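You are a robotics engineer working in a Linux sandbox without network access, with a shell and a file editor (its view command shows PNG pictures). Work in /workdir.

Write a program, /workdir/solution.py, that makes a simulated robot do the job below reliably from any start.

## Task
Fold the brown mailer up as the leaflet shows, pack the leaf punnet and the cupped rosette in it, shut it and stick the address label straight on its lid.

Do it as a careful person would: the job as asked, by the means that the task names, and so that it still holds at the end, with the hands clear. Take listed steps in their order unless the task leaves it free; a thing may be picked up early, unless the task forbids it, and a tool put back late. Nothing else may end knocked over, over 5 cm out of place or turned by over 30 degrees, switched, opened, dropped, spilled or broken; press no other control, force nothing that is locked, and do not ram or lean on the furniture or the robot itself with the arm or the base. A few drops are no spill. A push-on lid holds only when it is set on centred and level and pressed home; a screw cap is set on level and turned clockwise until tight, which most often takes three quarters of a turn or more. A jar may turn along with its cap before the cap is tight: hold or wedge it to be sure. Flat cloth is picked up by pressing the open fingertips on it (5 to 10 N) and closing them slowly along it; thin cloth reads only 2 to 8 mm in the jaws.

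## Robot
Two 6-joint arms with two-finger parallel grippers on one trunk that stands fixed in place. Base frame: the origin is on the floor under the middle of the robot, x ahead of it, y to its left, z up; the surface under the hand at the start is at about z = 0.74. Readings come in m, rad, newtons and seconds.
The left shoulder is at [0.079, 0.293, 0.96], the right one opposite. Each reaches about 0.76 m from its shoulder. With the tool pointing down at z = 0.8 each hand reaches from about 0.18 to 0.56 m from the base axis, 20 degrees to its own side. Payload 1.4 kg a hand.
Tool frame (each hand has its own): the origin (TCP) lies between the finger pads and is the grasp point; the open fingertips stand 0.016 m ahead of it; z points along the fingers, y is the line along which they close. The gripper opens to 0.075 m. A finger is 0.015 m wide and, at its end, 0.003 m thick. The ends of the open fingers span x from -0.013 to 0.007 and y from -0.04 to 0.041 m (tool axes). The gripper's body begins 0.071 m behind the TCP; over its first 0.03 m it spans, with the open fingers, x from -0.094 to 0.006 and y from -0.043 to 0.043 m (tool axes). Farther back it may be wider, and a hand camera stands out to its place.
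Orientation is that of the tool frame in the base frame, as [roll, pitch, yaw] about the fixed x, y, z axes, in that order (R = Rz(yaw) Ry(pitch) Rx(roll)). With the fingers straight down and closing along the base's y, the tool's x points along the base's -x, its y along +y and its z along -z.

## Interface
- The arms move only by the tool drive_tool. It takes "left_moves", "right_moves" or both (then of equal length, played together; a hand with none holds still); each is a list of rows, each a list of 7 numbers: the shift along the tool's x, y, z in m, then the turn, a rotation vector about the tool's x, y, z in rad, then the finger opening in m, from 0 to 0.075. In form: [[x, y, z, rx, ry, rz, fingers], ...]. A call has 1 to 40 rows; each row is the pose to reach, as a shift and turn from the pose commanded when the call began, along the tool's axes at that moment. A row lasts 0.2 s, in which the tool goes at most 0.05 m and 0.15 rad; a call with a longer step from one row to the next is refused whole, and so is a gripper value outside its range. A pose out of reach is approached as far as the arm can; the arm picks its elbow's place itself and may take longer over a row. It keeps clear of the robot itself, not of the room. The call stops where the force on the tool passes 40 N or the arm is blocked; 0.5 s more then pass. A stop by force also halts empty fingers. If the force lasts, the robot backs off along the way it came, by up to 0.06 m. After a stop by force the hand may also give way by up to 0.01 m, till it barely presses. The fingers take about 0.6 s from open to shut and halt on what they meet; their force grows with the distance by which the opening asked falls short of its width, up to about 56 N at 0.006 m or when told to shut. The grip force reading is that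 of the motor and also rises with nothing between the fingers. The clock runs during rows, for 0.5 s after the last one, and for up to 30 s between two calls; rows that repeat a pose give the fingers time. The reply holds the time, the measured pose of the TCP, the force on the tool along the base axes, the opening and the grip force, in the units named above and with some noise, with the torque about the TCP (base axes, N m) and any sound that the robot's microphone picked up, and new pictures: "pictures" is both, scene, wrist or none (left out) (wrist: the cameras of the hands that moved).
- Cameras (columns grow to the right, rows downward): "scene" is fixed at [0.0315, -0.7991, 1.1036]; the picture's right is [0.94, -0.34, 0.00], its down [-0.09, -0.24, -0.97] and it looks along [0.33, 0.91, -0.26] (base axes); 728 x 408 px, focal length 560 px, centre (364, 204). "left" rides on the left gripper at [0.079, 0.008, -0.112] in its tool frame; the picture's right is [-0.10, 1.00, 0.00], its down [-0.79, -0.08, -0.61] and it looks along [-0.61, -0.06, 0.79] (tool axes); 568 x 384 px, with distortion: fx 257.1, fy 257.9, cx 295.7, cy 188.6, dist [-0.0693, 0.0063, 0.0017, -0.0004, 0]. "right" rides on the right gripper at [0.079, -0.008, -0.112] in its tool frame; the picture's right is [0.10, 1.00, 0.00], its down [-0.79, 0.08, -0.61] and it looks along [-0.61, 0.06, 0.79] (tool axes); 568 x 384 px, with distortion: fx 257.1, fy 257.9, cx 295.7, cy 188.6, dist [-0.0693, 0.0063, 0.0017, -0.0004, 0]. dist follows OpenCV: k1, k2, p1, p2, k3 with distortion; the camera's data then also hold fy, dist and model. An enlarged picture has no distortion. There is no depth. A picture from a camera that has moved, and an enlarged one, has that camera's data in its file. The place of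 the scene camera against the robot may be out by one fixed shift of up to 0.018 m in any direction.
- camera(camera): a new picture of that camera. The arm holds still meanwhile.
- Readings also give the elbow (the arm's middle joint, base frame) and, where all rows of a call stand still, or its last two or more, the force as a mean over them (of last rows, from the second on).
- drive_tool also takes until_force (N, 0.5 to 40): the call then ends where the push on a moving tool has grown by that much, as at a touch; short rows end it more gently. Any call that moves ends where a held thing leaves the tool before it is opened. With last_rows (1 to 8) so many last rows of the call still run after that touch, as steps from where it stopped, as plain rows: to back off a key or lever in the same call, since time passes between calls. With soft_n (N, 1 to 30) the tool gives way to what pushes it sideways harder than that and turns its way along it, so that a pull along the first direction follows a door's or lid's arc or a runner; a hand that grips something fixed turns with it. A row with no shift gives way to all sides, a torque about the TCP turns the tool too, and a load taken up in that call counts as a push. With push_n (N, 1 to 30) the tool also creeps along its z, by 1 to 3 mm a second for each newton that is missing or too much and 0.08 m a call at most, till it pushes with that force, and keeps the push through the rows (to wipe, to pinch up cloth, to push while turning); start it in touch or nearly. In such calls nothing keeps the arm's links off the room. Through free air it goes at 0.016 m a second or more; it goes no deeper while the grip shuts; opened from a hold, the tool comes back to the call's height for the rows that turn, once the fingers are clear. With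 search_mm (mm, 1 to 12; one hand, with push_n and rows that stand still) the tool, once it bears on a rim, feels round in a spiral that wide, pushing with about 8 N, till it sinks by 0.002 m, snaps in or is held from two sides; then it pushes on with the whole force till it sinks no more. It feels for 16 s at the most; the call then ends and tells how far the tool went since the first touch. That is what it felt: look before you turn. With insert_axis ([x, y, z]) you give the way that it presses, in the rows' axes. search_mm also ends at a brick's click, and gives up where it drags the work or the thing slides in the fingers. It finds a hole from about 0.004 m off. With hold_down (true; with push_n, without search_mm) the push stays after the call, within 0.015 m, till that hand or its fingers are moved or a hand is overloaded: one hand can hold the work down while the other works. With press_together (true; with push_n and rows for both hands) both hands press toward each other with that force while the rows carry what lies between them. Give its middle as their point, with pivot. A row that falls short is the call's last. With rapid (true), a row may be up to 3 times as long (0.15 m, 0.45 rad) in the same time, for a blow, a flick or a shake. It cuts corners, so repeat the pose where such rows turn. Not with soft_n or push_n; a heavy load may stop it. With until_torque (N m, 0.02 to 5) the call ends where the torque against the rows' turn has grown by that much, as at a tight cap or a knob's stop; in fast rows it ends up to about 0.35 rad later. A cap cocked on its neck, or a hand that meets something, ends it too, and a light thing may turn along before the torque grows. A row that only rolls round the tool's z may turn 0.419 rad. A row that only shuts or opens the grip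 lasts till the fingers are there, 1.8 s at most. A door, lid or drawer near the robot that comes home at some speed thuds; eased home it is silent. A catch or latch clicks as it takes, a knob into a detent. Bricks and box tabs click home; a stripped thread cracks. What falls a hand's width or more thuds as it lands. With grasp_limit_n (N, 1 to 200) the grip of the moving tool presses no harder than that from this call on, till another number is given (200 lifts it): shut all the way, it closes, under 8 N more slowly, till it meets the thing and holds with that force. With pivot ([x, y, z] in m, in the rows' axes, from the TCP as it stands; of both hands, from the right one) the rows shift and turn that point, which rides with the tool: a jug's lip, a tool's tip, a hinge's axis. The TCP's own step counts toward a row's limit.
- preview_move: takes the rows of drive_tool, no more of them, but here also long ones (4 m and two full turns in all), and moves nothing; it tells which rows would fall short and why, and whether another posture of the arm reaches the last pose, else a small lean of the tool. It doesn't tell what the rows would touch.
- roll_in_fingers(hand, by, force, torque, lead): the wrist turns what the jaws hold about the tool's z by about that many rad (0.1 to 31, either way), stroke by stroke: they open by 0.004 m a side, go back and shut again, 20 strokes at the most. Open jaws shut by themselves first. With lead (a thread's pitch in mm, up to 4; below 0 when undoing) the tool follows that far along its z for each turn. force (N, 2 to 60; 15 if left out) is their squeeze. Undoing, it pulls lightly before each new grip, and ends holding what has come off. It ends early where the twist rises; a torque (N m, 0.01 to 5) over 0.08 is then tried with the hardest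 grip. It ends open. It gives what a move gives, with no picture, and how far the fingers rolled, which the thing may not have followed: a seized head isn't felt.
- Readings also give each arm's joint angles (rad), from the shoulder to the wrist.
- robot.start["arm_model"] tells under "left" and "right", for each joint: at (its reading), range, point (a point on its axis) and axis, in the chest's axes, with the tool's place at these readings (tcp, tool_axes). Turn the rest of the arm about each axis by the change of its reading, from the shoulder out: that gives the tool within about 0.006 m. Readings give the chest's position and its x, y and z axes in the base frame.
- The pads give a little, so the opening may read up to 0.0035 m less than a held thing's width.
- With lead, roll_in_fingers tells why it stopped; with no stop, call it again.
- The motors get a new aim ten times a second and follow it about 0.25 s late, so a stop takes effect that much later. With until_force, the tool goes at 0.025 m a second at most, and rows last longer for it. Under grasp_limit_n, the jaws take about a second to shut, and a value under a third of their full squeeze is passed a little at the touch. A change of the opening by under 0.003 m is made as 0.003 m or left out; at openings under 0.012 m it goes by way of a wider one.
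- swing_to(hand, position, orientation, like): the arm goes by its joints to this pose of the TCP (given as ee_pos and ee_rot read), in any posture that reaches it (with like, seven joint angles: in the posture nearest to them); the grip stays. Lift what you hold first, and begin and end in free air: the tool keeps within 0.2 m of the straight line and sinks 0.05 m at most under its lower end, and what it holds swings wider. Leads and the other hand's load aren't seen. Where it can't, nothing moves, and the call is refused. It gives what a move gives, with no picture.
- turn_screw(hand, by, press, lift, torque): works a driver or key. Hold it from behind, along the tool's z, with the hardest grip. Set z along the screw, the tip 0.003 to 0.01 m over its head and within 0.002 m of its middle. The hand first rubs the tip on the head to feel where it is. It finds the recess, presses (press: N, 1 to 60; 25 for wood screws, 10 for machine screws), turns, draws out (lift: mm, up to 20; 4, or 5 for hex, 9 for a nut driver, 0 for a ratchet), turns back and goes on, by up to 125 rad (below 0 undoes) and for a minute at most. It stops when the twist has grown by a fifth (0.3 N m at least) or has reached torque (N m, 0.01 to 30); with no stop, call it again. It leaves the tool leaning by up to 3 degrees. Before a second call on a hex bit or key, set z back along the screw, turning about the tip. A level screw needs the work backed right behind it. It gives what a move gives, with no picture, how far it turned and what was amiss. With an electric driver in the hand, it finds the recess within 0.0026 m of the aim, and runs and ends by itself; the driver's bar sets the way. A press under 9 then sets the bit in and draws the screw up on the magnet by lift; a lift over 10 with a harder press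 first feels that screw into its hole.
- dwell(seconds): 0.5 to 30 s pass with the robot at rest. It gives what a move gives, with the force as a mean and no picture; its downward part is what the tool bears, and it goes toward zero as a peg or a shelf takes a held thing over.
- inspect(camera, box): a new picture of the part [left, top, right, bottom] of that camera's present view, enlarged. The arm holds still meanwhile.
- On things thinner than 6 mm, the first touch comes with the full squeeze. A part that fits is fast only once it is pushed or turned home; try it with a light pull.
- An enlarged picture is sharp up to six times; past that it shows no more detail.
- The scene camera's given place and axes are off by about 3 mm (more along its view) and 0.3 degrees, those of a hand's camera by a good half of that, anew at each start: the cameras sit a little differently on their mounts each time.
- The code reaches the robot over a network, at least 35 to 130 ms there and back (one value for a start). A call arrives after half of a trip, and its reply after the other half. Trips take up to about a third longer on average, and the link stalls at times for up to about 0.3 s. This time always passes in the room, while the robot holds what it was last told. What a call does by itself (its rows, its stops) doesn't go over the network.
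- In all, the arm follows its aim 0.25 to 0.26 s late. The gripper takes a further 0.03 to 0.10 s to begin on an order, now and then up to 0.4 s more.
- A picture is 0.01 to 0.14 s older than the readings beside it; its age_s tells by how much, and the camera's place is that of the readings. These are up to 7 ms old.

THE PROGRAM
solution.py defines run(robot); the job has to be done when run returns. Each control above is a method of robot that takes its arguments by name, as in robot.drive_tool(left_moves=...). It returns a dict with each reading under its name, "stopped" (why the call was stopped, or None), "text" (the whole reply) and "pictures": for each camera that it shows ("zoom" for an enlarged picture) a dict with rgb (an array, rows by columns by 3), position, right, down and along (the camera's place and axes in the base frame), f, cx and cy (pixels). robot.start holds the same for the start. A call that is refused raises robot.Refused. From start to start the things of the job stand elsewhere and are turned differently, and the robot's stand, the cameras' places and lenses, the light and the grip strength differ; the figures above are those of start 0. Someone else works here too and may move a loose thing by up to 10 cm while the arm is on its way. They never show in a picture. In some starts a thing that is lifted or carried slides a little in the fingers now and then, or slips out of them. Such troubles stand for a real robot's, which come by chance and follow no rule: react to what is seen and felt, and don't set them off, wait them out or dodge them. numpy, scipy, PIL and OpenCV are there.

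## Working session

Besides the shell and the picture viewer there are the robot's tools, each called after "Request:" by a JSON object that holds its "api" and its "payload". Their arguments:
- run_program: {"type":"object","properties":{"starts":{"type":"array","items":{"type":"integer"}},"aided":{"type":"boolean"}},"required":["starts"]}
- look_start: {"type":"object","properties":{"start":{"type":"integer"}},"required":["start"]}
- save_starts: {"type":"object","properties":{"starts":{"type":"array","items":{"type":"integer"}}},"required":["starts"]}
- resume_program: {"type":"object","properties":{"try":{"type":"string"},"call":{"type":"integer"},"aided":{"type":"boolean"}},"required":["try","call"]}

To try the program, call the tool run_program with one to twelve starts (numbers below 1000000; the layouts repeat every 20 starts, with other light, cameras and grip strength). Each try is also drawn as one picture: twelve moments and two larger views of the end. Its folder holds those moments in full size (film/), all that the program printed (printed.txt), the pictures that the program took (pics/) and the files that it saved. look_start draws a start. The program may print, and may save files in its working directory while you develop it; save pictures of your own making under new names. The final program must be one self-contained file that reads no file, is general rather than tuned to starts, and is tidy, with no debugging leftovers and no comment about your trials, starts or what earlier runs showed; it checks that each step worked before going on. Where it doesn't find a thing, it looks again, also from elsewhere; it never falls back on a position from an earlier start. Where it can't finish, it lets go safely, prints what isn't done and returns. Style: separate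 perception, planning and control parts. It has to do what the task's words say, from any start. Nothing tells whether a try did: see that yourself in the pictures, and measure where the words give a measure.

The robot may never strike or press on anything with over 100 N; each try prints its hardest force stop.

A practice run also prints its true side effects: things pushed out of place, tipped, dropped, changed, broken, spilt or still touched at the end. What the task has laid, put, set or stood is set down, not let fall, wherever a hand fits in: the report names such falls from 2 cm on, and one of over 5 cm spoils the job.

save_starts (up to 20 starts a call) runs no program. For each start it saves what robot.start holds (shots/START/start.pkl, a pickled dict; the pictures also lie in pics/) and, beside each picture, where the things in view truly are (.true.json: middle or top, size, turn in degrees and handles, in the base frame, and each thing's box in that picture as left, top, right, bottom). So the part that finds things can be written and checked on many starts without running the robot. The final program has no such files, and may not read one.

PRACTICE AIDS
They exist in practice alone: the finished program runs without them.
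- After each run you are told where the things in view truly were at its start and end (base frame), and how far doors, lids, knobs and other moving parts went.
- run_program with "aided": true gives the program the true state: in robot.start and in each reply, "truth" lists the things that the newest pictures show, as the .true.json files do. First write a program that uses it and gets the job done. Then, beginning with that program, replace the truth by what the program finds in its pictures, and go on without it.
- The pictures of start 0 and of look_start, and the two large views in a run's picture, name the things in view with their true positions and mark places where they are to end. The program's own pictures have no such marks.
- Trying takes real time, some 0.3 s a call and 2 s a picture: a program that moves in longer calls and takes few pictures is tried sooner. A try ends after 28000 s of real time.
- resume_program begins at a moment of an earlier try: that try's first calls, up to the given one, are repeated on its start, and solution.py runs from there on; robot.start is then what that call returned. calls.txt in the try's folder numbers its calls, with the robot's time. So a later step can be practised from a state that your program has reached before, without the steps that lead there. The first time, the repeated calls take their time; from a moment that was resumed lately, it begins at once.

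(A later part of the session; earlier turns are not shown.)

```bash
cd /workdir/src; cat a_geom.py b_body.py b_box.py b_scene.py
```

```text
import copy
import itertools
import re
from functools import partial

import cv2
import numpy as np
from scipy.optimize import least_squares
from scipy.spatial.transform import Rotation

# ======================================================================
# Geometry and arm kinematics
# ======================================================================

X, Y, Z = np.eye(3)
MM = 0.001
DEG = np.pi / 180
HANDS = ("left", "right")
OTHER = {"left": "right", "right": "left"}


class Trouble(Exception):
    """A step cannot be done, or did not work."""


def unit(v):
    v = np.asarray(v, float)
    return v / np.linalg.norm(v)


def rot_about(k, angle):
    """Rotations about the k-th axis; like most functions here, for one angle or for an array of them."""
    i, j = (k + 1) % 3, (k + 2) % 3
    R = np.zeros(np.shape(angle) + (3, 3))
    R[..., k, k] = 1
    R[..., i, i] = R[..., j, j] = np.cos(angle)
    R[..., j, i] = np.sin(angle)
    R[..., i, j] = -R[..., j, i]
    return R


rot_x, rot_y, rot_z = (partial(rot_about, k) for k in range(3))


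def from_rotvec(v):
    return cv2.Rodrigues(np.array(v, float))[0]


def to_rotvec(R):
    return Rotation.from_matrix(R).as_rotvec()


def pose(R, p):
    T = np.zeros(np.broadcast_shapes(np.shape(R)[:-2], np.shape(p)[:-1]) + (4, 4))
    T[..., :3, :3], T[..., :3, 3], T[..., 3, 3] = R, p, 1
    return T


def shift(p):
    return pose(np.eye(3), p)


def twist(x):
    """The pose made of the shift x[:3] and the rotation vector x[3:6]."""
    return pose(from_rotvec(x[3:6]), x[:3])


def untwist(T):
    return np.concatenate([T[..., :3, 3], to_rotvec(T[..., :3, :3])], -1)


inv = np.linalg.inv


def level_pose(x, y, z, yaw):
    return pose(rot_z(yaw), np.stack(np.broadcast_arrays(x, y, z), -1))


def grid(*ranges):
    """All combinations of the values, one array for each range."""
    return [values.ravel() for values in np.meshgrid(*ranges)]


def apply(T, points):
    points = np.asarray(points, float)
    offset = T[..., None, :3, 3] if points.ndim > 1 else T[..., :3, 3]
    return points @ T[..., :3, :3].swapaxes(-1, -2) + offset


def heading(a):
    return np.array([np.cos(a), np.sin(a), 0.0])


def yaw_of(T):
    return np.arctan2(T[..., 1, 0], T[..., 0, 0])


def wrap(a):
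    return (a + np.pi) % (2 * np.pi) - np.pi


DOWN = np.diag([-1.0, 1.0, -1.0])
SHOULDER = {"left": np.array([0.06, 0.3, 0.96]), "right": np.array([0.06, -0.3, 0.96])}
SHOULDER_OFFSET, UPPER_ARM, WRIST_LINK = 0.02, 0.264, 0.074
FOREARM, FOREARM_BEND = np.hypot(0.245, 0.06), np.arctan2(0.06, 0.245)
WRIST_TO_TCP = np.array([0.044, 0.0, 0.1663])
JOINT_LOW = np.array([-2.58, -1.535, FOREARM_BEND + 0.2, -1.535, 0.035, -2.059])
JOINT_HIGH = np.array([2.58, 2.059, 3.054, 1.535, 3.106, 2.059])
TIP = np.array([-0.001, 0.0, 0.016])


def chain(hand, q):
    """Points on the six joint axes, the axes, and the pose of the TCP."""
    q1, q2, q3, q4, q5, q6 = np.moveaxis(q, -1, 0)
    turret = rot_z(q1)
    shoulder = SHOULDER[hand] + turret[..., 0] * SHOULDER_OFFSET
    elbow = shoulder + (turret @ rot_y(q2))[..., 2] * UPPER_ARM
    wrist = elbow + (turret @ rot_y(q2 + q3 - FOREARM_BEND))[..., 2] * FOREARM
    pitched = turret @ rot_y(q2 + q3 + q4 - np.pi)
    centre = wrist - pitched[..., 2] * WRIST_LINK
    yawed = pitched @ rot_x(np.pi / 2 - q5)
    R = yawed @ rot_z(-q6) @ DOWN
    points = np.stack([np.broadcast_to(SHOULDER[hand], centre.shape), shoulder, elbow, wrist, centre, centre], -2)
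    directions = np.stack([turret[..., 2], *[turret[..., 1]] * 3, -pitched[..., 0], -yawed[..., 2]], -2)
    return points, directions, pose(R, centre + R @ WRIST_TO_TCP)


def forward(hand, q):
    return chain(hand, q)[2]


def jacobian(hand, q, point=TIP):
    points, directions, T = chain(hand, q)
    return np.vstack([np.cross(directions, apply(T, point) - points).T, directions.T])


def inverse(hand, T):
    """Joint angles for a pose of the TCP. Where the arm is too short, it is stretched toward the pose."""
    R = T[..., :3, :3]
    x, y, z = np.moveaxis(T[..., :3, 3] - R @ WRIST_TO_TCP - SHOULDER[hand], -1, 0)
    turret = np.arctan2(y, x)
    local = rot_z(-turret) @ R
    yaw = -np.arcsin(np.clip(local[..., 1, 2], -1, 1))
    pitch = np.arctan2(-local[..., 0, 2], -local[..., 2, 2])
    out, up = np.hypot(x, y) - SHOULDER_OFFSET + WRIST_LINK * np.sin(pitch), z + WRIST_LINK * np.cos(pitch)
    bend = np.arccos(np.clip((out * out + up * up - UPPER_ARM ** 2 - FOREARM ** 2) / (2 * UPPER_ARM * FOREARM), -1, 1))
    q2 = np.arctan2(out, up) - np.arctan2(FOREARM * np.sin(bend), UPPER_ARM + FOREARM * np.cos(bend))
    q3 = bend + FOREARM_BEND
    rest = rot_x(yaw) @ rot_y(-pitch) @ local @ DOWN
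    roll = -np.arctan2(rest[..., 1, 0], rest[..., 0, 0])
    return np.stack([turret, q2, q3, pitch + np.pi - q2 - q3, yaw + np.pi / 2, roll], -1)


def joint_margin(q):
    return np.minimum(q - JOINT_LOW, JOINT_HIGH - q).min(-1)


def gravity_torque(hand, q):
    """A rough figure for the torque that the arm's own weight puts on each joint."""
    points, directions, T = chain(hand, q)
    p, torque = np.moveaxis(points, -2, 0), np.zeros(np.shape(q))
    for mass, centre, count in ((1.5, (p[1] + p[2]) / 2, 2), (1.0, (p[2] + p[3]) / 2, 3), (0.8, p[4], 4),
                                (0.75, p[4] + 0.07 * T[..., :3, 2], 6)):
        lever = centre[..., None, :] - points
        torque[..., :count] += 9.81 * mass * (directions[..., 1] * lever[..., 0] - directions[..., 0] * lever[..., 1])[..., :count]
    return torque


def read_pose(reply, hand):
    return pose(Rotation.from_euler("xyz", reply[hand + "_ee_rot"]).as_matrix(), reply[hand + "_ee_pos"])


def tip_pose(R, p, point=TIP):
    """The pose of the TCP that puts a point of the tool at p."""
    return pose(R, np.asarray(p, float) - R @ point)


def blend(A, B, t, point=TIP):
    """A pose between A and B, such that the given point of the tool goes straight."""
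    R = A[:3, :3] @ from_rotvec(t * to_rotvec(A[:3, :3].T @ B[:3, :3]))
    return tip_pose(R, (1 - t) * apply(A, point) + t * apply(B, point), point)



# ======================================================================
# The robot's shape, as balls
# ======================================================================

def ball_row(a, b, count):
    """Evenly spaced balls (x, y, z, radius) from a to b, given in mm."""
    return np.linspace(a, b, count) * MM


FINGER_BALLS = np.vstack([
    ball_row((-1, 1.5, 12, 4.5), (-3, 5, -17, 7.5), 5), ball_row((-5, 7, -28, 9.5), (-8, 12, -58, 13), 3),
    ball_row((-10, 2, 4, 4.5), (-33, 5, -21, 6), 5), ball_row((-19, 5, -18, 8), (-30, 11, -56, 13), 3),
    ball_row((-40, 6, -32, 8), (-58, 9, -50, 10), 3), ball_row((-52, 12, -60, 12), (-88, 11, -61, 10), 3)])
PALM_BALLS = np.vstack([
    *(ball_row((-82, y, -80, 14), (-6, y, -80, 14), 5) for y in (-30, 0, 30)),
    ball_row((-44, 0, -105, 33), (-44, 0, -166, 35), 3), ball_row((-82, 0, -98, 16), (-82, 0, -98, 16), 1)])
CAMERA_BALLS = {hand: np.vstack([ball_row((0, 0, -118, 9), (62, 6 * side, -120, 8), 5),
                                 ball_row((82, 8 * side, -120, 17), (82, 8 * side, -120, 17), 1)])
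                for hand, side in (("left", 1), ("right", -1))}
WRIST_BALLS = np.vstack([ball_row((72, 0, 0, 40), (62, 0, 35, 40), 2), ball_row((0, 0, 74, 46), (30, 0, 60, 40), 2)])
FOREARM_BALLS = ball_row((-60, 0, 0, 42), (-60, 0, 245, 38), 6)
UPPER_ARM_BALLS = ball_row((0, 0, 0, 50), (0, 0, 264, 50), 5)
RAIL_BALLS = ball_row((-12, -24, -66, 12), (-12, 24, -66, 12), 5)
ARM_FEET = np.vstack([ball_row((0, 0, -80, 55), (0, 0, -20, 60), 3) + [*SHOULDER[hand], 0] for hand in HANDS])


def hand_balls(hand, opening):
    """The gripper in its tool frame."""
    finger = FINGER_BALLS + [0, opening / 2, 0, 0]
    return np.vstack([finger, finger * [1, -1, 1, 1], PALM_BALLS, CAMERA_BALLS[hand]])


def moved_balls(T, balls):
    centres = apply(T, balls[:, :3])
    return np.concatenate([centres, np.broadcast_to(balls[:, 3:], centres.shape[:-1] + (1,))], -1)


def arm_balls(hand, q, opening):
    """Gripper, wrist, forearm and upper arm in the base frame."""
    points, directions, T = chain(hand, q)
    back, side = -directions[..., 4, :], directions[..., 3, :]
    wrist = pose(np.stack([back, side, np.cross(back, side)], -1), points[..., 4, :])
    forearm = pose(rot_z(q[..., 0]) @ rot_y(q[..., 1] + q[..., 2]), points[..., 2, :])
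    upper_arm = pose(rot_z(q[..., 0]) @ rot_y(q[..., 1]), points[..., 1, :])
    return np.concatenate([moved_balls(T, hand_balls(hand, opening)), moved_balls(wrist, WRIST_BALLS),
                           moved_balls(forearm, FOREARM_BALLS), moved_balls(upper_arm, UPPER_ARM_BALLS)], -2)


def gap_between(a, b):
    """The least distance between the balls `a` (or each of several such sets) and the balls `b`."""
    squares = (a[..., :3] ** 2).sum(-1, keepdims=True) + (b[:, :3] ** 2).sum(1) - 2 * a[..., :3] @ b[:, :3].T
    return (np.sqrt(np.maximum(squares, 0)) - a[..., 3:] - b[:, 3]).min((-1, -2))


def behind_balls(eyes, points, balls):
    """Which of the points (columns) the balls hide from each eye (rows)."""
    rays, centres = points - eyes[:, None], balls[:, :3] - eyes[:, None]
    lengths = np.linalg.norm(rays, axis=2, keepdims=True)
    along = rays / lengths @ centres.swapaxes(1, 2)
    beside = (centres ** 2).sum(2)[:, None] - along ** 2
    return ((along > 0) & (along < lengths) & (beside < balls[:, 3] ** 2)).any(2)


class Slab:
    """A convex outline in the plane z = 0 of some frame, with a thickness."""

    def __init__(self, outline, thickness):
        corners = cv2.convexHull(np.array(outline, np.float32)[:, :2].copy())[:, 0].astype(float)
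        sides = np.roll(corners, -1, 0) - corners
        normals = sides[:, ::-1] * [1, -1] / np.linalg.norm(sides, axis=1, keepdims=True)
        self.corners, self.thickness = corners, thickness
        self.planes = np.vstack([(0, 0, 1, 0), np.c_[normals, np.zeros(len(sides)), -(normals * corners).sum(1)]])


def cuboid(length, width, height):
    return Slab(np.array([(1, 1), (-1, 1), (-1, -1), (1, -1)]) * [length / 2, width / 2], height)


class Blocks:
    """Obstacles by name, each a pose and a slab."""

    def __init__(self, slabs):
        self.names = list(slabs)
        self.planes = [(slab.planes @ inv(T)).astype(np.float32) for T, slab in slabs.values()]
        self.half = [np.float32(slab.thickness / 2) for _, slab in slabs.values()]

    def distances(self, balls):
        """The distance of each ball (columns) from each obstacle (rows)."""
        centres, radii = np.c_[balls[:, :3], np.ones(len(balls))].T.astype(np.float32), balls[:, 3].astype(np.float32)
        rows = []
        for planes, half in zip(self.planes, self.half):
            heights = planes @ centres
            beside, above = heights[1:].max(0), np.abs(heights[0]) - half
            outside = np.sqrt(np.maximum(beside, 0) ** 2 + np.maximum(above, 0) ** 2)
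            rows.append(outside + np.minimum(np.maximum(beside, above), 0) - radii)
        return np.array(rows)

    def gaps(self, balls):
        """The least distance of each obstacle from a set of balls, or from each of several sets."""
        return self.distances(balls.reshape(-1, 4)).reshape(-1, *balls.shape[:-1]).min(-1)

    def cover(self, eye, points):
        """Which points are hidden from the eye."""
        rays, hidden = (points - eye).T.astype(np.float32), np.zeros(len(points), bool)
        for planes, half in zip(self.planes, self.half):
            planes = np.vstack([planes[0] * sign - [0, 0, 0, half] for sign in (1, -1)] + [planes[1:]])
            closing = planes[:, :3] @ rays
            at = -(planes @ [*eye, 1])[:, None] / np.where(closing == 0, 1e-9, closing)
            hidden |= np.where(closing < 0, at, 0).max(0) < np.where(closing < 0, 1, at).min(0, initial=1)
        return hidden


PLINTH = (shift([0.0, 0.0, 0.82]), cuboid(0.344, 1.1, 0.09))
TRUNK = {"plinth": PLINTH, "mast": (shift([-0.067, 0.0, 1.4]), cuboid(0.11, 0.11, 1.1))}
TABLE_TOP, CARD = 0.74, 0.003



# ======================================================================
# The mailer: panels on creases. Its frame has u to the right, v toward the lid and w up.
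# ======================================================================

BACKING = 0.03


class Panel:
    """A panel of the blank: its outline when flat, and the crease on which it folds up (given in mm)."""

    def __init__(self, parent, crease, outward, outline):
        self.parent = parent
        self.outward = np.array([*outward, 0.0])
        self.axis = np.cross(self.outward, Z)
        self.crease = self.outward * crease * MM
        self.outline = np.c_[np.array(outline) * MM, np.zeros(len(outline))]
        self.slab, self.thick_slab = Slab(self.outline, CARD), Slab(self.outline, CARD + BACKING)

    def fold(self, angle):
        R = from_rotvec(self.axis * angle)
        return pose(R, self.crease - R @ self.crease)


def mirrored(half):
    return [*half, *((-u, v) for u, v in half[::-1])]


PANELS = {
    "base": Panel(None, 0, (0, 1), mirrored([(83.3, -49), (83.3, 49)])),
    "front": Panel("base", 49, (0, -1), mirrored([(80, -49), (80, -112.9), (11.5, -112.9), (8, -104)])),
    "back": Panel("base", 49, (0, 1), mirrored([(80, 49), (80, 112.9), (72.3, 112.9), (72.3, 111.6)])),
    "lid": Panel("back", 111.6, (0, 1), mirrored([(72.2, 111.6), (72.2, 206.4)])),
    "tuck": Panel("lid", 206.4, (0, 1), mirrored([(67.6, 206.4), (67.6, 245), (66.2, 251), (61.4, 258.6),
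                                                  (54, 263.7), (48, 265)]))}
SIDE = {"left": -1, "right": 1}
for side_name, side_sign in SIDE.items():
    for part, holder, place, corners in (
            ("outer", "base", 83.3, [(83.3, -50.6), (147.6, -50.6), (147.6, 50.6), (83.3, 50.6)]),
            ("top", side_name + " outer", 146.3, [(146.3, -46.5), (153.1, -46.5), (153.1, 46.5), (146.3, 46.5)]),
            ("inner", side_name + " top", 153.1, [(153.1, -46.5), (214.6, -43.7), (214.6, 43.7), (153.1, 46.5)]),
            ("front ear", "front", 80, [(80, -53.3), (80, -110.2), (100.3, -109.3), (125.1, -94.6), (125.1, -56.9),
                                        (121.3, -53.3)]),
            ("back ear", "back", 80, [(80, 53.3), (121.3, 53.3), (125.1, 56.9), (125.1, 94.6), (100.3, 109.3),
                                      (80, 110.2)]),
            ("wing", "lid", 72.2, [(72.2, 116.4), (81, 117.1), (90.6, 120.7), (106, 131.8), (126.3, 155.8),
                                   (126.3, 182.1), (72.2, 201.4)])):
        PANELS[f"{side_name} {part}"] = Panel(holder, place, (side_sign, 0), [(side_sign * u, v) for u, v in corners])


def family(name):
    """A panel and all that hang on it."""
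    return [name, *(member for child, panel in PANELS.items() if panel.parent == name for member in family(child))]


class Mailer:
    """Where the mailer is, and how far each crease is folded."""

    def __init__(self, T, angles=None):
        self.pose = T
        self.angles = {name: 0.0 for name in PANELS} | (angles or {})

    def folded(self, **degrees):
        return Mailer(self.pose, self.angles | {name: angle * DEG for name, angle in degrees.items()})

    def placed(self, T):
        return Mailer(T, self.angles)

    def site(self):
        """Its pose without any tilt."""
        return level_pose(*self.pose[:2, 3], TABLE_TOP + CARD / 2, yaw_of(self.pose))

    def degrees(self, name):
        return self.angles[name] / DEG

    def toward(self, other, t):
        angles = {name: a + t * (other.angles[name] - a) for name, a in self.angles.items()}
        return Mailer(blend(self.pose, other.pose, t, np.zeros(3)), angles)

    def poses(self):
        """For each panel, what takes its points from the flat blank to the base frame."""
        poses = {None: self.pose}
        for name, panel in PANELS.items():
            poses[name] = poses[panel.parent] @ panel.fold(self.angles[name])
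        return poses

    def boxes(self):
        poses = self.poses()
        return {name: (poses[name], panel.slab) for name, panel in PANELS.items()}


# ======================================================================
# The things round the mailer
# ======================================================================

BOARD_TOP, FEEDER_TOP, LEAFLET_LEAN = 0.752, 0.815, 30 * DEG
LABEL_SIZE = np.array([62, 72]) * MM
SHAPES = {
    "leaflet": (pose(rot_x(-LEAFLET_LEAN), np.zeros(3)) @ shift([0, 0.01, 0.16]), cuboid(0.44, 0.02, 0.32)),
    "feeder": (shift([0, 0.047, -0.038]), cuboid(0.12, 0.118, 0.075)),
    "label": (np.eye(4), cuboid(*LABEL_SIZE, 0.002)),
    "board": (shift([0, 0, -0.006]), cuboid(0.13, 0.22, 0.012)),
    "punnet": (shift([0, 0, 0.0085]), cuboid(0.085, 0.052, 0.017)),
    "rosette": (shift([0, 0, 0.0115]), cuboid(0.048, 0.048, 0.023))}
EVERYTHING = [*SHAPES, "far side"]
UNEXPLORED = {"table top": (shift([0.5, 0, TABLE_TOP]), cuboid(2, 2, 0.17)),
              "far side": (level_pose(0.53, 0, TABLE_TOP, -np.pi / 2) @ SHAPES["leaflet"][0], cuboid(2, 0.02, 0.32))}


class Scene:
    """Where the mailer and the other things are, as far as is known."""

    def __init__(self):
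        self.mailer = Mailer(level_pose(0.32, 0, TABLE_TOP + CARD / 2, -np.pi / 2))
        self.places = {}
        self.unexplored = set(UNEXPLORED)

    def things(self, without=()):
        """The obstacles besides the mailer, and where there may be some that have not been seen yet."""
        places = self.places | ({"feeder": self.places["label"]} if "label" in self.places else {})
        found = {name: (T @ SHAPES[name][0], SHAPES[name][1]) for name, T in places.items()}
        found |= {name: UNEXPLORED[name] for name in self.unexplored}
        return {name: block for name, block in found.items() if name not in without}

    def level_at(self, T):
        """The height of what lies under a pose: the board or the table."""
        on_board = "board" in self.places and (np.abs((inv(self.places["board"]) @ T)[:2, 3]) < [0.07, 0.115]).all()
        return BOARD_TOP if on_board else TABLE_TOP
```

```bash
cd /workdir/src; cat e_plan.py e_stroke.py f_ctl.py
```

```text
# ======================================================================
# Planning: free ways for the arms
# ======================================================================

class Room:
    """What one arm has to keep clear of."""

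    def __init__(self, hand, boxes, other_arm, opening):
        self.hand, self.other_arm, self.opening = hand, other_arm, opening
        self.blocks = Blocks(boxes)

    def gaps(self, q):
        balls = arm_balls(self.hand, q, self.opening)
        return np.append(self.blocks.gaps(balls), gap_between(balls, self.other_arm) - 0.01)

    def way(self, start, goal, room=0.015):
        """Joint angles from start to goal with free straight stretches between them."""
        near = [(q, np.minimum(self.gaps(q) - 0.002, room)) for q in (start, goal)]

        def free(q):
            need = np.minimum(*(least + 0.06 * np.abs(q - end).max() for end, least in near))
            return (self.gaps(q) >= np.minimum(need, room)).all()

        def joined(a, b):
            count = int(np.abs(b - a).max() / 0.035) + 1
            return all(free(a + (b - a) * k / count) for k in sorted(range(1, count + 1), key=lambda k: -(k & -k)))

        if joined(start, goal):
            return [goal]
        random = np.random.default_rng(0)
        trees = [[(start, None)], [(goal, None)]]
        for attempt in range(4000):
            grown, other = trees[attempt % 2], trees[1 - attempt % 2]
            aim = start + (goal - start) * random.uniform() + random.normal(size=6) * (0.25 + attempt / 3000)
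            aim = np.clip(aim, JOINT_LOW + 0.1, JOINT_HIGH - 0.1)
            parent = min(grown, key=lambda node: np.linalg.norm(node[0] - aim))
            q = parent[0] + (aim - parent[0]) * min(1, 0.4 / np.linalg.norm(aim - parent[0]))
            if joined(parent[0], q):
                grown.append((q, parent))
                meeting = min(other, key=lambda node: np.linalg.norm(node[0] - q))
                if joined(q, meeting[0]):
                    halves = [lineage(grown[-1]), lineage(meeting)][::1 - 2 * (attempt % 2)]
                    return straightened(halves[0][::-1] + halves[1], joined)
        raise Trouble(f"the {self.hand} arm finds no free way")


def lineage(node):
    return [] if node is None else [node[0]] + lineage(node[1])


def straightened(way, joined):
    """The way without its start and without the corners that can be cut."""
    kept, at = [], 0
    while at < len(way) - 1:
        at = next(k for k in range(len(way) - 1, at, -1) if k == at + 1 or joined(way[at], way[k]))
        kept.append(way[at])
    return kept


# ======================================================================
# Planning: strokes of a hand on the mailer
# ======================================================================

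def orientation_grid(leans=90, rolls=24, widest=66 * DEG):
    """Evenly spread orientations of a tool that points more or less down."""
    k = np.arange(leans)
    by, toward = np.arccos(1 - (1 - np.cos(widest)) * k / (leans - 1)), k * np.pi * (3 - np.sqrt(5))
    leaned = rot_z(toward) @ rot_y(by) @ rot_z(-toward)
    return (leaned[:, None] @ rot_z(np.arange(rolls) * 2 * np.pi / rolls) @ DOWN).reshape(-1, 3, 3)


ANY_WAY = orientation_grid()
TABLE = (shift([0.5, 0.0, TABLE_TOP - 0.1]), cuboid(2.0, 2.0, 0.2))


def shortage(have, want, scale):
    return (np.maximum(want - have, 0) / scale) ** 2


class Key:
    """A moment of a stroke: a point of the tool lies at a point of a panel and pushes.

    Lengths are in mm and forces in N, along the axes of the flat blank; `ways` are the tool's allowed orientations
    in the level frame of the mailer.
    """

    def __init__(self, mailer, panel, point, push=(0, 0, 0), opening=0, ways=ANY_WAY, tool=(0, 0, 0), rows=1,
                 stop=False, rigid=False, wait=0, settle=False, insist=False):
        self.mailer, self.panel, self.rows, self.rigid = mailer, panel, rows, rigid
        self.stop, self.wait, self.settle, self.insist = stop or settle or insist or wait > 0, wait, settle, insist
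        self.point, self.push = np.array(point) * MM, np.array(push, float)
        self.opening, self.tool = opening * MM, TIP + np.array(tool) * MM
        self.ways = rot_z(yaw_of(mailer.pose)) @ np.reshape(ways, (-1, 3, 3))
        self.reached, self.later_cost = False, 0

    def place(self):
        return apply(self.mailer.poses()[self.panel], self.point)

    def force(self):
        return self.mailer.poses()[self.panel][:3, :3] @ self.push

    def span(self):
        """The opening with which the hand is rated: what is held between the jaws is not in their way."""
        return max(self.opening, 0.022 * self.rigid)

    def poses(self):
        return tip_pose(self.ways, self.place(), self.tool)

    def cost(self, judge):
        return np.zeros(1) if self.reached else judge.cost(self.poses(), self.span(), self.slabs()) + self.later_cost

    def slabs(self):
        """The panels as obstacles. Those being touched are thickened on their far side, so nothing goes through."""
        slabs = self.mailer.boxes()
        if self.opening == 0 and abs(self.point[2]) > CARD / 3:
            for name in family(self.panel):
                if name == self.panel or abs(self.mailer.angles[name]) < 20 * DEG and self.panel != "base":
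                    slabs[name] = slabs[name][0] @ shift(-np.sign(self.point[2]) * BACKING / 2 * Z), PANELS[name].thick_slab
        return slabs

    def toward(self, other, t):
        """The moment a fraction t of the way to the other key."""
        between = copy.copy(other)
        between.mailer = self.mailer.toward(other.mailer, t)
        point = self.point if self.panel == other.panel else apply(inv(self.mailer.poses()[other.panel]), self.place())
        push = self.force() @ self.mailer.poses()[other.panel][:3, :3]
        between.point, between.push = point + t * (other.point - point), push + t * (other.push - push)
        between.opening = self.opening + t * (other.opening - self.opening)
        between.tool = self.tool + t * (other.tool - self.tool)
        between.stop = other.stop and t == 1
        return between


class Judge:
    """Rates poses of one hand: 0 is comfortable and clear of everything, a few is tight, 100 or more will not do."""

    def __init__(self, arm, things, other_arm):
        self.arm, self.other_arm = arm, other_arm
        self.things = Blocks(TRUNK | things)

    def parts(self, poses, opening, slabs):
        """The costs of each pose by cause; `slabs` are the panels, which only the fingertips may come near."""
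        q = inverse(self.arm.hand, poses)
        margin = joint_margin(q - self.arm.calibration.values[:6])
        costs = {"joints": shortage(margin, 0.3, 0.12) + 100 * (margin < 0.06),
                 "stretch": shortage(q[:, 2] - FOREARM_BEND, 1.1, 0.25)}
        live = np.flatnonzero(margin >= 0.06)
        if len(live) == 0:
            return costs
        balls = arm_balls(self.arm.hand, q[live], opening)
        tips = apply(poses[live], TIP + np.outer([-0.5, 0.5], Y) * opening)
        from_tips = np.linalg.norm(balls[:, :, None, :3] - tips[:, None], axis=3).min(2)
        padded = balls + np.clip(0.16 * from_tips - 5 * MM, -5 * MM, 8 * MM)[..., None] * [0, 0, 0, 1]
        panels = Blocks({"table": TABLE} | slabs)
        found = dict(zip(panels.names, shortage(panels.gaps(padded[:, :-5]), 0, 3 * MM)))
        gaps = self.things.gaps(balls[:, :-5])
        found |= zip(self.things.names, shortage(gaps, 15 * MM, 6 * MM) + 100 * (gaps < 2 * MM))
        gap = gap_between(balls, self.other_arm)
        found["other arm"] = shortage(gap, 35 * MM, 10 * MM) + 100 * (gap < 10 * MM)
        for name, cost in found.items():
            costs[name] = np.zeros(len(poses))
            costs[name][live] = cost
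        return costs

    def cost(self, poses, opening, slabs):
        return sum(self.parts(poses, opening, slabs).values()) + 0.5 * (1 + poses[:, 2, 2])


class Stroke:
    """The rows of a stroke through its keys, with the tool turned the best way at each."""

    def __init__(self, judge, keys, step=0.008):
        self.hand = judge.arm.hand
        chosen, self.cost = self._best_ways(judge, keys)
        self.rows = [(chosen[0], keys[0])]
        for A, B, a, b in zip(chosen, chosen[1:], keys, keys[1:]):
            way = 2 * np.linalg.norm(a.toward(b, 0.5).place() - a.place())
            turn = np.abs(inverse(self.hand, A) - inverse(self.hand, B)).max()
            count = max(b.rows, int(max(way / step, turn / 0.09) + 0.5))
            for t in np.arange(1, count + 1) / count:
                key = a.toward(b, t)
                self.rows.append((tip_pose(blend(A, B, t)[:3, :3], key.place(), key.tool), key))
        self.cost += 100 * (judge.arm.margin(np.array([T for T, _ in self.rows])).min() < 0.01)

    def _best_ways(self, judge, keys, kept=250):
        layers, total, before, best = [], None, None, None
        for key in keys:
            poses, cost = key.poses(), key.cost(judge)
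            best = best if key.rigid and layers else np.argsort(cost)[:kept]
            q, cost, parents = inverse(self.hand, poses[best]), cost[best], None
            if total is not None:
                moves = total + 2 * ((q[:, None] - before) ** 2).sum(2) + 1e4 * key.rigid * (1 - np.eye(len(q), len(before)))
                parents, cost = moves.argmin(1), cost + moves.min(1)
            layers.append((poses[best], parents))
            total, before = cost, q
        at, chosen = total.argmin(), []
        for poses, parents in layers[::-1]:
            chosen.insert(0, poses[at])
            at = None if parents is None else parents[at]
        return chosen, total.min()

    def samples(self, count=10):
        return [self.rows[int(k)] for k in np.linspace(0, len(self.rows) - 1, count)]

    def swept(self, move=np.eye(4)):
        """The balls of the arm all along the stroke, were the mailer moved so."""
        return np.vstack([arm_balls(self.hand, inverse(self.hand, move @ T), key.opening) for T, key in self.samples()])

    def parts(self):
        """The rows from one stop to the next."""
        ends = [k + 1 for k, (_, key) in enumerate(self.rows[:-1]) if k and key.stop]
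        return [self.rows[a:b] for a, b in zip([0] + ends, ends + [None])]


# ======================================================================
# Planning: where the mailer should lie for the next strokes, and how to drag it there
# ======================================================================

SITES = level_pose(*grid(np.arange(0.29, 0.45, 0.015), np.arange(-0.12, 0.121, 0.02), TABLE_TOP + CARD / 2,
                         np.arange(-115, -64, 5) * DEG))
UPRIGHT = orientation_grid(14, 12, 36 * DEG)


def crowding(mailer, moves, things):
    """The cost of the mailer's nearness to the things, after each of the moves."""
    points = np.pad(borders(mailer)[0, ::7], ((0, 0), (0, 1)))
    return shortage(things.gaps(moved_balls(moves, points)), 14 * MM, 5 * MM).sum(0)


def choose_site(mailer, strokes, usual, judges, bother):
    """The best site for strokes planned at the usual one, and its cost; any move costs `bother` more."""
    here = mailer.site()
    sites, things = np.concatenate([[here], SITES]), judges["left"].things
    cost = 6 * np.linalg.norm(sites[:, :2, 3] - here[:2, 3], axis=1) + np.abs(wrap(yaw_of(sites) - yaw_of(here)))
    cost += (np.linalg.norm(sites[:, :2, 3] - usual[:2, 3], axis=1) / 0.12) ** 2 + (wrap(yaw_of(sites) - yaw_of(usual)) / 0.3) ** 2
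    cost[1:] += bother
    for count, kept in ((3, 200), (14, 60)):
        more = np.zeros(len(sites))
        for stroke in strokes:
            for T, key in stroke.samples(count):
                more += judges[stroke.hand].cost(sites @ inv(usual) @ T, key.opening, {}) * 3 / count
                more += crowding(key.mailer, sites @ inv(usual), things) / count
        best = np.r_[0, 1 + np.argsort((cost + more)[1:])[:kept]]
        sites, cost, more = sites[best], cost[best], more[best]
    ways = np.array([blend(here, site, t, np.zeros(3)) for site in sites for t in np.linspace(0, 1, 7)])
    on_the_way = crowding(mailer, ways @ inv(here), things).reshape(len(sites), -1)
    cost += more + 3 * np.maximum(on_the_way.max(1) - np.maximum(on_the_way[:, 0], 4), 0)
    return sites[cost.argmin()], cost.min()


def drag_holds(mailer, goal, judges):
    """For each hand, a pose in the mailer's frame at which its fingertip can press and take the blank to the goal."""
    stages = [mailer.toward(mailer.placed(goal), t) for t in (0, 0.5, 1)]
    spots = [(45, 0), (115, 0), (180, 0)] + [(45, 80), (45, 160)] * bool(mailer.angles["back"] < 4 * DEG)
    options = {}
    for hand in HANDS:
        holds = np.concatenate([tip_pose(UPRIGHT, np.array([SIDE[hand] * u, v, 1.5]) * MM) for u, v in spots])
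        cost = sum(judges[hand].cost(stage.pose @ holds, 0, stage.boxes())
                   + shortage(apply(stage.pose @ holds, TIP)[:, 0], 0.28, 0.01) for stage in stages)
        best = np.argsort(cost.reshape(len(spots), -1))[:, :3] + len(UPRIGHT) * np.arange(len(spots))[:, None]
        options[hand] = [(holds[k], cost[k], [arm_balls(hand, inverse(hand, stage.pose @ holds[k]), 0) for stage in stages])
                         for k in best.ravel()]

    def pair_cost(pair):
        (A, cost_a, balls_a), (B, cost_b, balls_b) = pair
        gap = min(map(gap_between, balls_a, balls_b))
        return cost_a + cost_b + shortage(gap, 0.04, 0.004) + shortage(np.linalg.norm(A[:3, 3] - B[:3, 3]), 0.22, 0.05)

    pair = min(itertools.product(*options.values()), key=pair_cost)
    if pair_cost(pair) > 100:
        raise Trouble("the hands cannot both reach the blank to drag it")
    return {hand: option[0] for hand, option in zip(HANDS, pair)}

# ======================================================================
# Control
# ======================================================================

OPEN = 0.075
STIFFNESS = np.array([80.0, 80.0, 80.0, 10.0, 10.0, 10.0])
FRICTION = np.array([0.38, 0.18, 0.39, 0.78, 0.78, 0.75]) * DEG
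FRICTION_PER_TORQUE = np.array([0.0, 0.14, 0.12, 0.0, 0.0, 0.0]) * DEG
HABIT_SPREAD = np.r_[np.full(6, 0.25), np.full(6, 0.03), 0.07]


class Arm:
    """What is known of one arm, and the commands that make up for its friction."""

    def __init__(self, hand, reply):
        self.hand = hand
        self.calibration = Calibration(hand)
        self.commanded = read_pose(reply, hand)
        self.joints = inverse(hand, self.commanded)
        self.aim = self.joints.copy()
        self.sense = np.zeros(6)
        self.bias = np.zeros(6)
        self.push = np.zeros(3)
        self.habits, self.habit_slopes, self.lessons = np.zeros(13), np.zeros((6, 13)), []
        self.opening = self.width = reply[hand + "_grip_width"]
        self.goal = self.tool()

    def tool(self):
        """The true pose of the TCP."""
        return self.calibration.tool(self.joints, self.sense, self.load(self.joints, self.push))

    def load(self, q, push):
        """The torque that bends each joint."""
        return gravity_torque(self.hand, q) - push @ jacobian(self.hand, q)[:3]

    def tip(self):
        return apply(self.tool(), TIP)

    def balls(self):
        return arm_balls(self.hand, inverse(self.hand, self.tool()), self.width)

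    def recalibrate(self, calibration):
        self.calibration = calibration
        self.goal = calibration.tool(self.aim, 0)

    def lag(self):
        """How far the fingertips have stayed from where they were sent."""
        return self.tip() - apply(self.goal, TIP)

    def margin(self, T):
        """How far the joints' readings would be from their limits at a pose."""
        q = self.calibration.joints(T)
        return joint_margin(q - self.calibration.error(q, 0))

    def command_for(self, T, push):
        """The pose to command next so that the TCP truly goes to T and the fingertips push with that force."""
        q0 = self.calibration.joints(T)
        if joint_margin(q0) < -0.15:
            raise Trouble(f"the {self.hand} arm cannot reach that pose")
        aim = q0 - self.calibration.error(q0, 0)
        self.sense = np.clip(self.sense + (aim - self.aim) / 0.0015, -1, 1)
        self.aim, self.goal, self.push = aim, T, np.asarray(push, float)
        friction = FRICTION + FRICTION_PER_TORQUE * np.abs(self.load(q0, self.push))
        droop = gravity_torque(self.hand, q0) / STIFFNESS
        self.habit_slopes = np.c_[np.diag(self.sense * friction), np.diag(-droop), -droop] * HABIT_SPREAD
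        q = aim + self.sense * (friction + self.calibration.values[6:12]) + self.habit_slopes @ self.habits + self.bias
        q += self.push @ jacobian(self.hand, q0)[:3] * (1 / STIFFNESS + self.calibration.sag)
        return forward(self.hand, np.clip(q, JOINT_LOW + 0.004, JOINT_HIGH - 0.004))

    def shortfall(self):
        """By how much each joint's reading falls short of its aim."""
        return self.aim + self.sense * self.calibration.values[6:12] - self.joints

    def learn(self):
        """At rest in free air: refit how much more friction and droop this arm has than is usual."""
        needed = self.shortfall() + self.habit_slopes @ self.habits + self.bias
        if np.abs(self.shortfall()).max() < 2.5 * DEG:
            self.lessons.append(np.c_[self.habit_slopes, needed] / (0.25 * DEG))
            rows = np.vstack(self.lessons)
            self.habits = np.linalg.solve(rows[:, :-1].T @ rows[:, :-1] + np.eye(13), rows[:, :-1].T @ rows[:, -1])

    def trim(self, gain=1.0, limit=np.inf):
        """Lean the commands on by what the joints fell short."""
        short = self.shortfall()
        short[np.abs(short) < 0.0012] = 0
        back = (short * self.sense < 0) | (np.abs(self.sense) < 1)
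        self.sense = np.where(back & (short != 0), np.sign(short), self.sense)
        self.bias = np.clip(self.bias + gain * np.where(back, 0, short), -limit, limit)

    def start_afresh(self):
        """Take the measured pose as the commanded one, as the robot does after a stop."""
        self.commanded, self.aim = forward(self.hand, self.joints), self.joints.copy()
        self.sense, self.bias, self.push = np.zeros(6), np.zeros(6), np.zeros(3)
        self.goal = self.tool()

    def update(self, reply):
        self.joints = inverse(self.hand, read_pose(reply, self.hand))
        self.width = reply[self.hand + "_grip_width"]
        self.force = np.array(reply[self.hand + "_contact_force"])


class Rig:
    """Moves the hands along true poses and takes pictures with true camera poses."""

    def __init__(self, robot):
        self.robot = robot
        self.arms = {h: Arm(h, robot.start) for h in HANDS}
        self.reply = robot.start
        self.lenses = {name: Picture(data) for name, data in robot.start["pictures"].items()}
        self.mounts = {hand: inv(read_pose(robot.start, hand)) @ self.lenses[hand].pose for hand in HANDS}
        self.clicks = 0

    def __getitem__(self, hand):
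        return self.arms[hand]

    def play(self, tracks, openings=None, pushes=None, carrying=False, **options):
        """Run one true pose a row for each hand in `tracks`; shorter tracks wait at their end."""
        count = max(len(track) for track in tracks.values())
        commands = {}
        for hand, track in tracks.items():
            arm = self.arms[hand]
            widths = (openings or {}).get(hand, arm.opening)
            widths = list(np.atleast_1d(widths))
            forces = list(np.atleast_2d((pushes or {}).get(hand, arm.push)))
            rows = zip(*((list(items) + [items[-1]] * count)[:count] for items in (track, forces, widths)))
            commands[hand] = [(arm.command_for(T, F), float(np.clip(w, 0, OPEN))) for T, F, w in rows]
        return self._drive(commands, carrying, options)

    def _drive(self, commands, carrying, options):
        while any(commands.values()):
            commands, moves = self._within_row_limits(commands), {}
            for hand, rows in commands.items():
                arm = self.arms[hand]
                back = inv(arm.commanded)
                moves[hand + "_moves"] = [[*map(float, untwist(back @ T)), w] for T, w in rows[:40]]
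                arm.commanded, arm.opening = rows[:40][-1]
            self._take(self.robot.drive_tool(**moves, **options))
            text, done = self.reply["text"], 40
            let_go = re.search(r"stopped in row (\d+).*left the tool", text)
            if let_go and not carrying:
                count = len(next(iter(commands.values())))
                done = min(int(let_go[1]), count - 1)
                for hand, arm in self.arms.items():
                    commands.setdefault(hand, [(arm.commanded, arm.opening)] * count)
                    arm.commanded = read_pose(self.reply, hand)
            elif self.reply["stopped"] or "short" in text:
                for hand in HANDS:
                    if self.reply["stopped"] or hand + " hand out of reach" in text:
                        self.arms[hand].start_afresh()
                return False
            commands = {hand: rows[done:] for hand, rows in commands.items()}
        return True

    def _within_row_limits(self, commands):
        last = {h: self.arms[h].commanded for h in commands}
        split = {h: [] for h in commands}
        for rows in zip(*commands.values()):
            steps = [untwist(inv(last[h]) @ T) for h, (T, _) in zip(commands, rows)]
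            parts = int(max(max(np.linalg.norm(s[:3]) / 0.047, np.linalg.norm(s[3:]) / 0.14) for s in steps)) + 1
            for h, (T, width) in zip(commands, rows):
                split[h] += [(blend(last[h], T, k / parts, np.zeros(3)), width) for k in range(1, parts + 1)]
                last[h] = T
        return split

    def _take(self, reply):
        self.reply = reply
        self.clicks += "heard: click" in reply["text"]
        for arm in self.arms.values():
            arm.update(reply)

    def line(self, hand, poses, speed):
        """Rows that take the fingertips straight through the given poses, at `speed` in m/s."""
        rows, last = [], self.arms[hand].goal
        for T in poses:
            way = np.linalg.norm(apply(T, TIP) - apply(last, TIP))
            turn = np.linalg.norm(to_rotvec(last[:3, :3].T @ T[:3, :3]))
            count = int(max(way / (0.2 * speed), turn / min(0.11, 1.2 * speed))) + 1
            rows += [blend(last, T, k / count) for k in range(1, count + 1)]
            last = T
        return rows

    def swing(self, hand, poses):
        """Rows that go through the given poses evenly in the joints."""
        rows, last = [], inverse(hand, self.arms[hand].goal)
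        for T in poses:
            q = inverse(hand, T)
            count = int(np.abs(q - last).max() / 0.08) + 1
            rows += [forward(hand, last + (q - last) * k / count) for k in range(1, count + 1)]
            last = q
        return rows

    def eased(self, hand, rows):
        """The same rows with a gentle end."""
        before = rows[-2] if len(rows) > 1 else self.arms[hand].goal
        return rows[:-1] + [blend(before, rows[-1], t) for t in (0.6, 0.9, 1.0, 1.0)]

    def settle(self, hand, tolerance=0.0008, tries=4, limit=0.03):
        """Trim the commands till the fingertips are where they were sent."""
        arm = self.arms[hand]
        for _ in range(tries):
            if np.linalg.norm(arm.lag()) < tolerance:
                return True
            arm.trim(limit=limit)
            self.play({hand: [arm.goal] * 2})
        return np.linalg.norm(arm.lag()) < tolerance

    def grip(self, hand, opening, rows=4, **options):
        return self.play({hand: [self.arms[hand].goal] * rows}, {hand: opening}, **options)

    def dwell(self, seconds):
        self._take(self.robot.dwell(seconds=seconds))

    def look(self, camera, box=None):
        """A new picture, enlarged if a box is given, with the true pose of its camera."""
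        if box is None:
            picture = Picture(self.robot.camera(camera=camera)["pictures"][camera])
        else:
            picture = Picture(self.robot.inspect(camera=camera, box=[int(b) for b in box])["pictures"]["zoom"])
        picture.hand = camera if camera in HANDS else None
        if picture.hand:
            arm = self.arms[camera]
            picture.joints, picture.sense, picture.load = arm.joints, arm.sense, arm.load(arm.joints, arm.push)
            picture.mount = inv(forward(camera, arm.joints)) @ picture.pose
        picture.pose = self.camera(camera).pose
        picture.hide(self.body())
        return picture

    def body(self):
        """The balls that hide things from the cameras."""
        return np.vstack([ARM_FEET, *(np.vstack([arm.balls(), moved_balls(arm.tool(), RAIL_BALLS)])
                                      for arm in self.arms.values())])

    def camera(self, name):
        """A camera's lens, at the pose that it now has."""
        camera = copy.copy(self.lenses[name])
        if name in HANDS:
            camera.pose = self.arms[name].tool() @ self.arms[name].calibration.mount_error @ self.mounts[name]
        return camera
```

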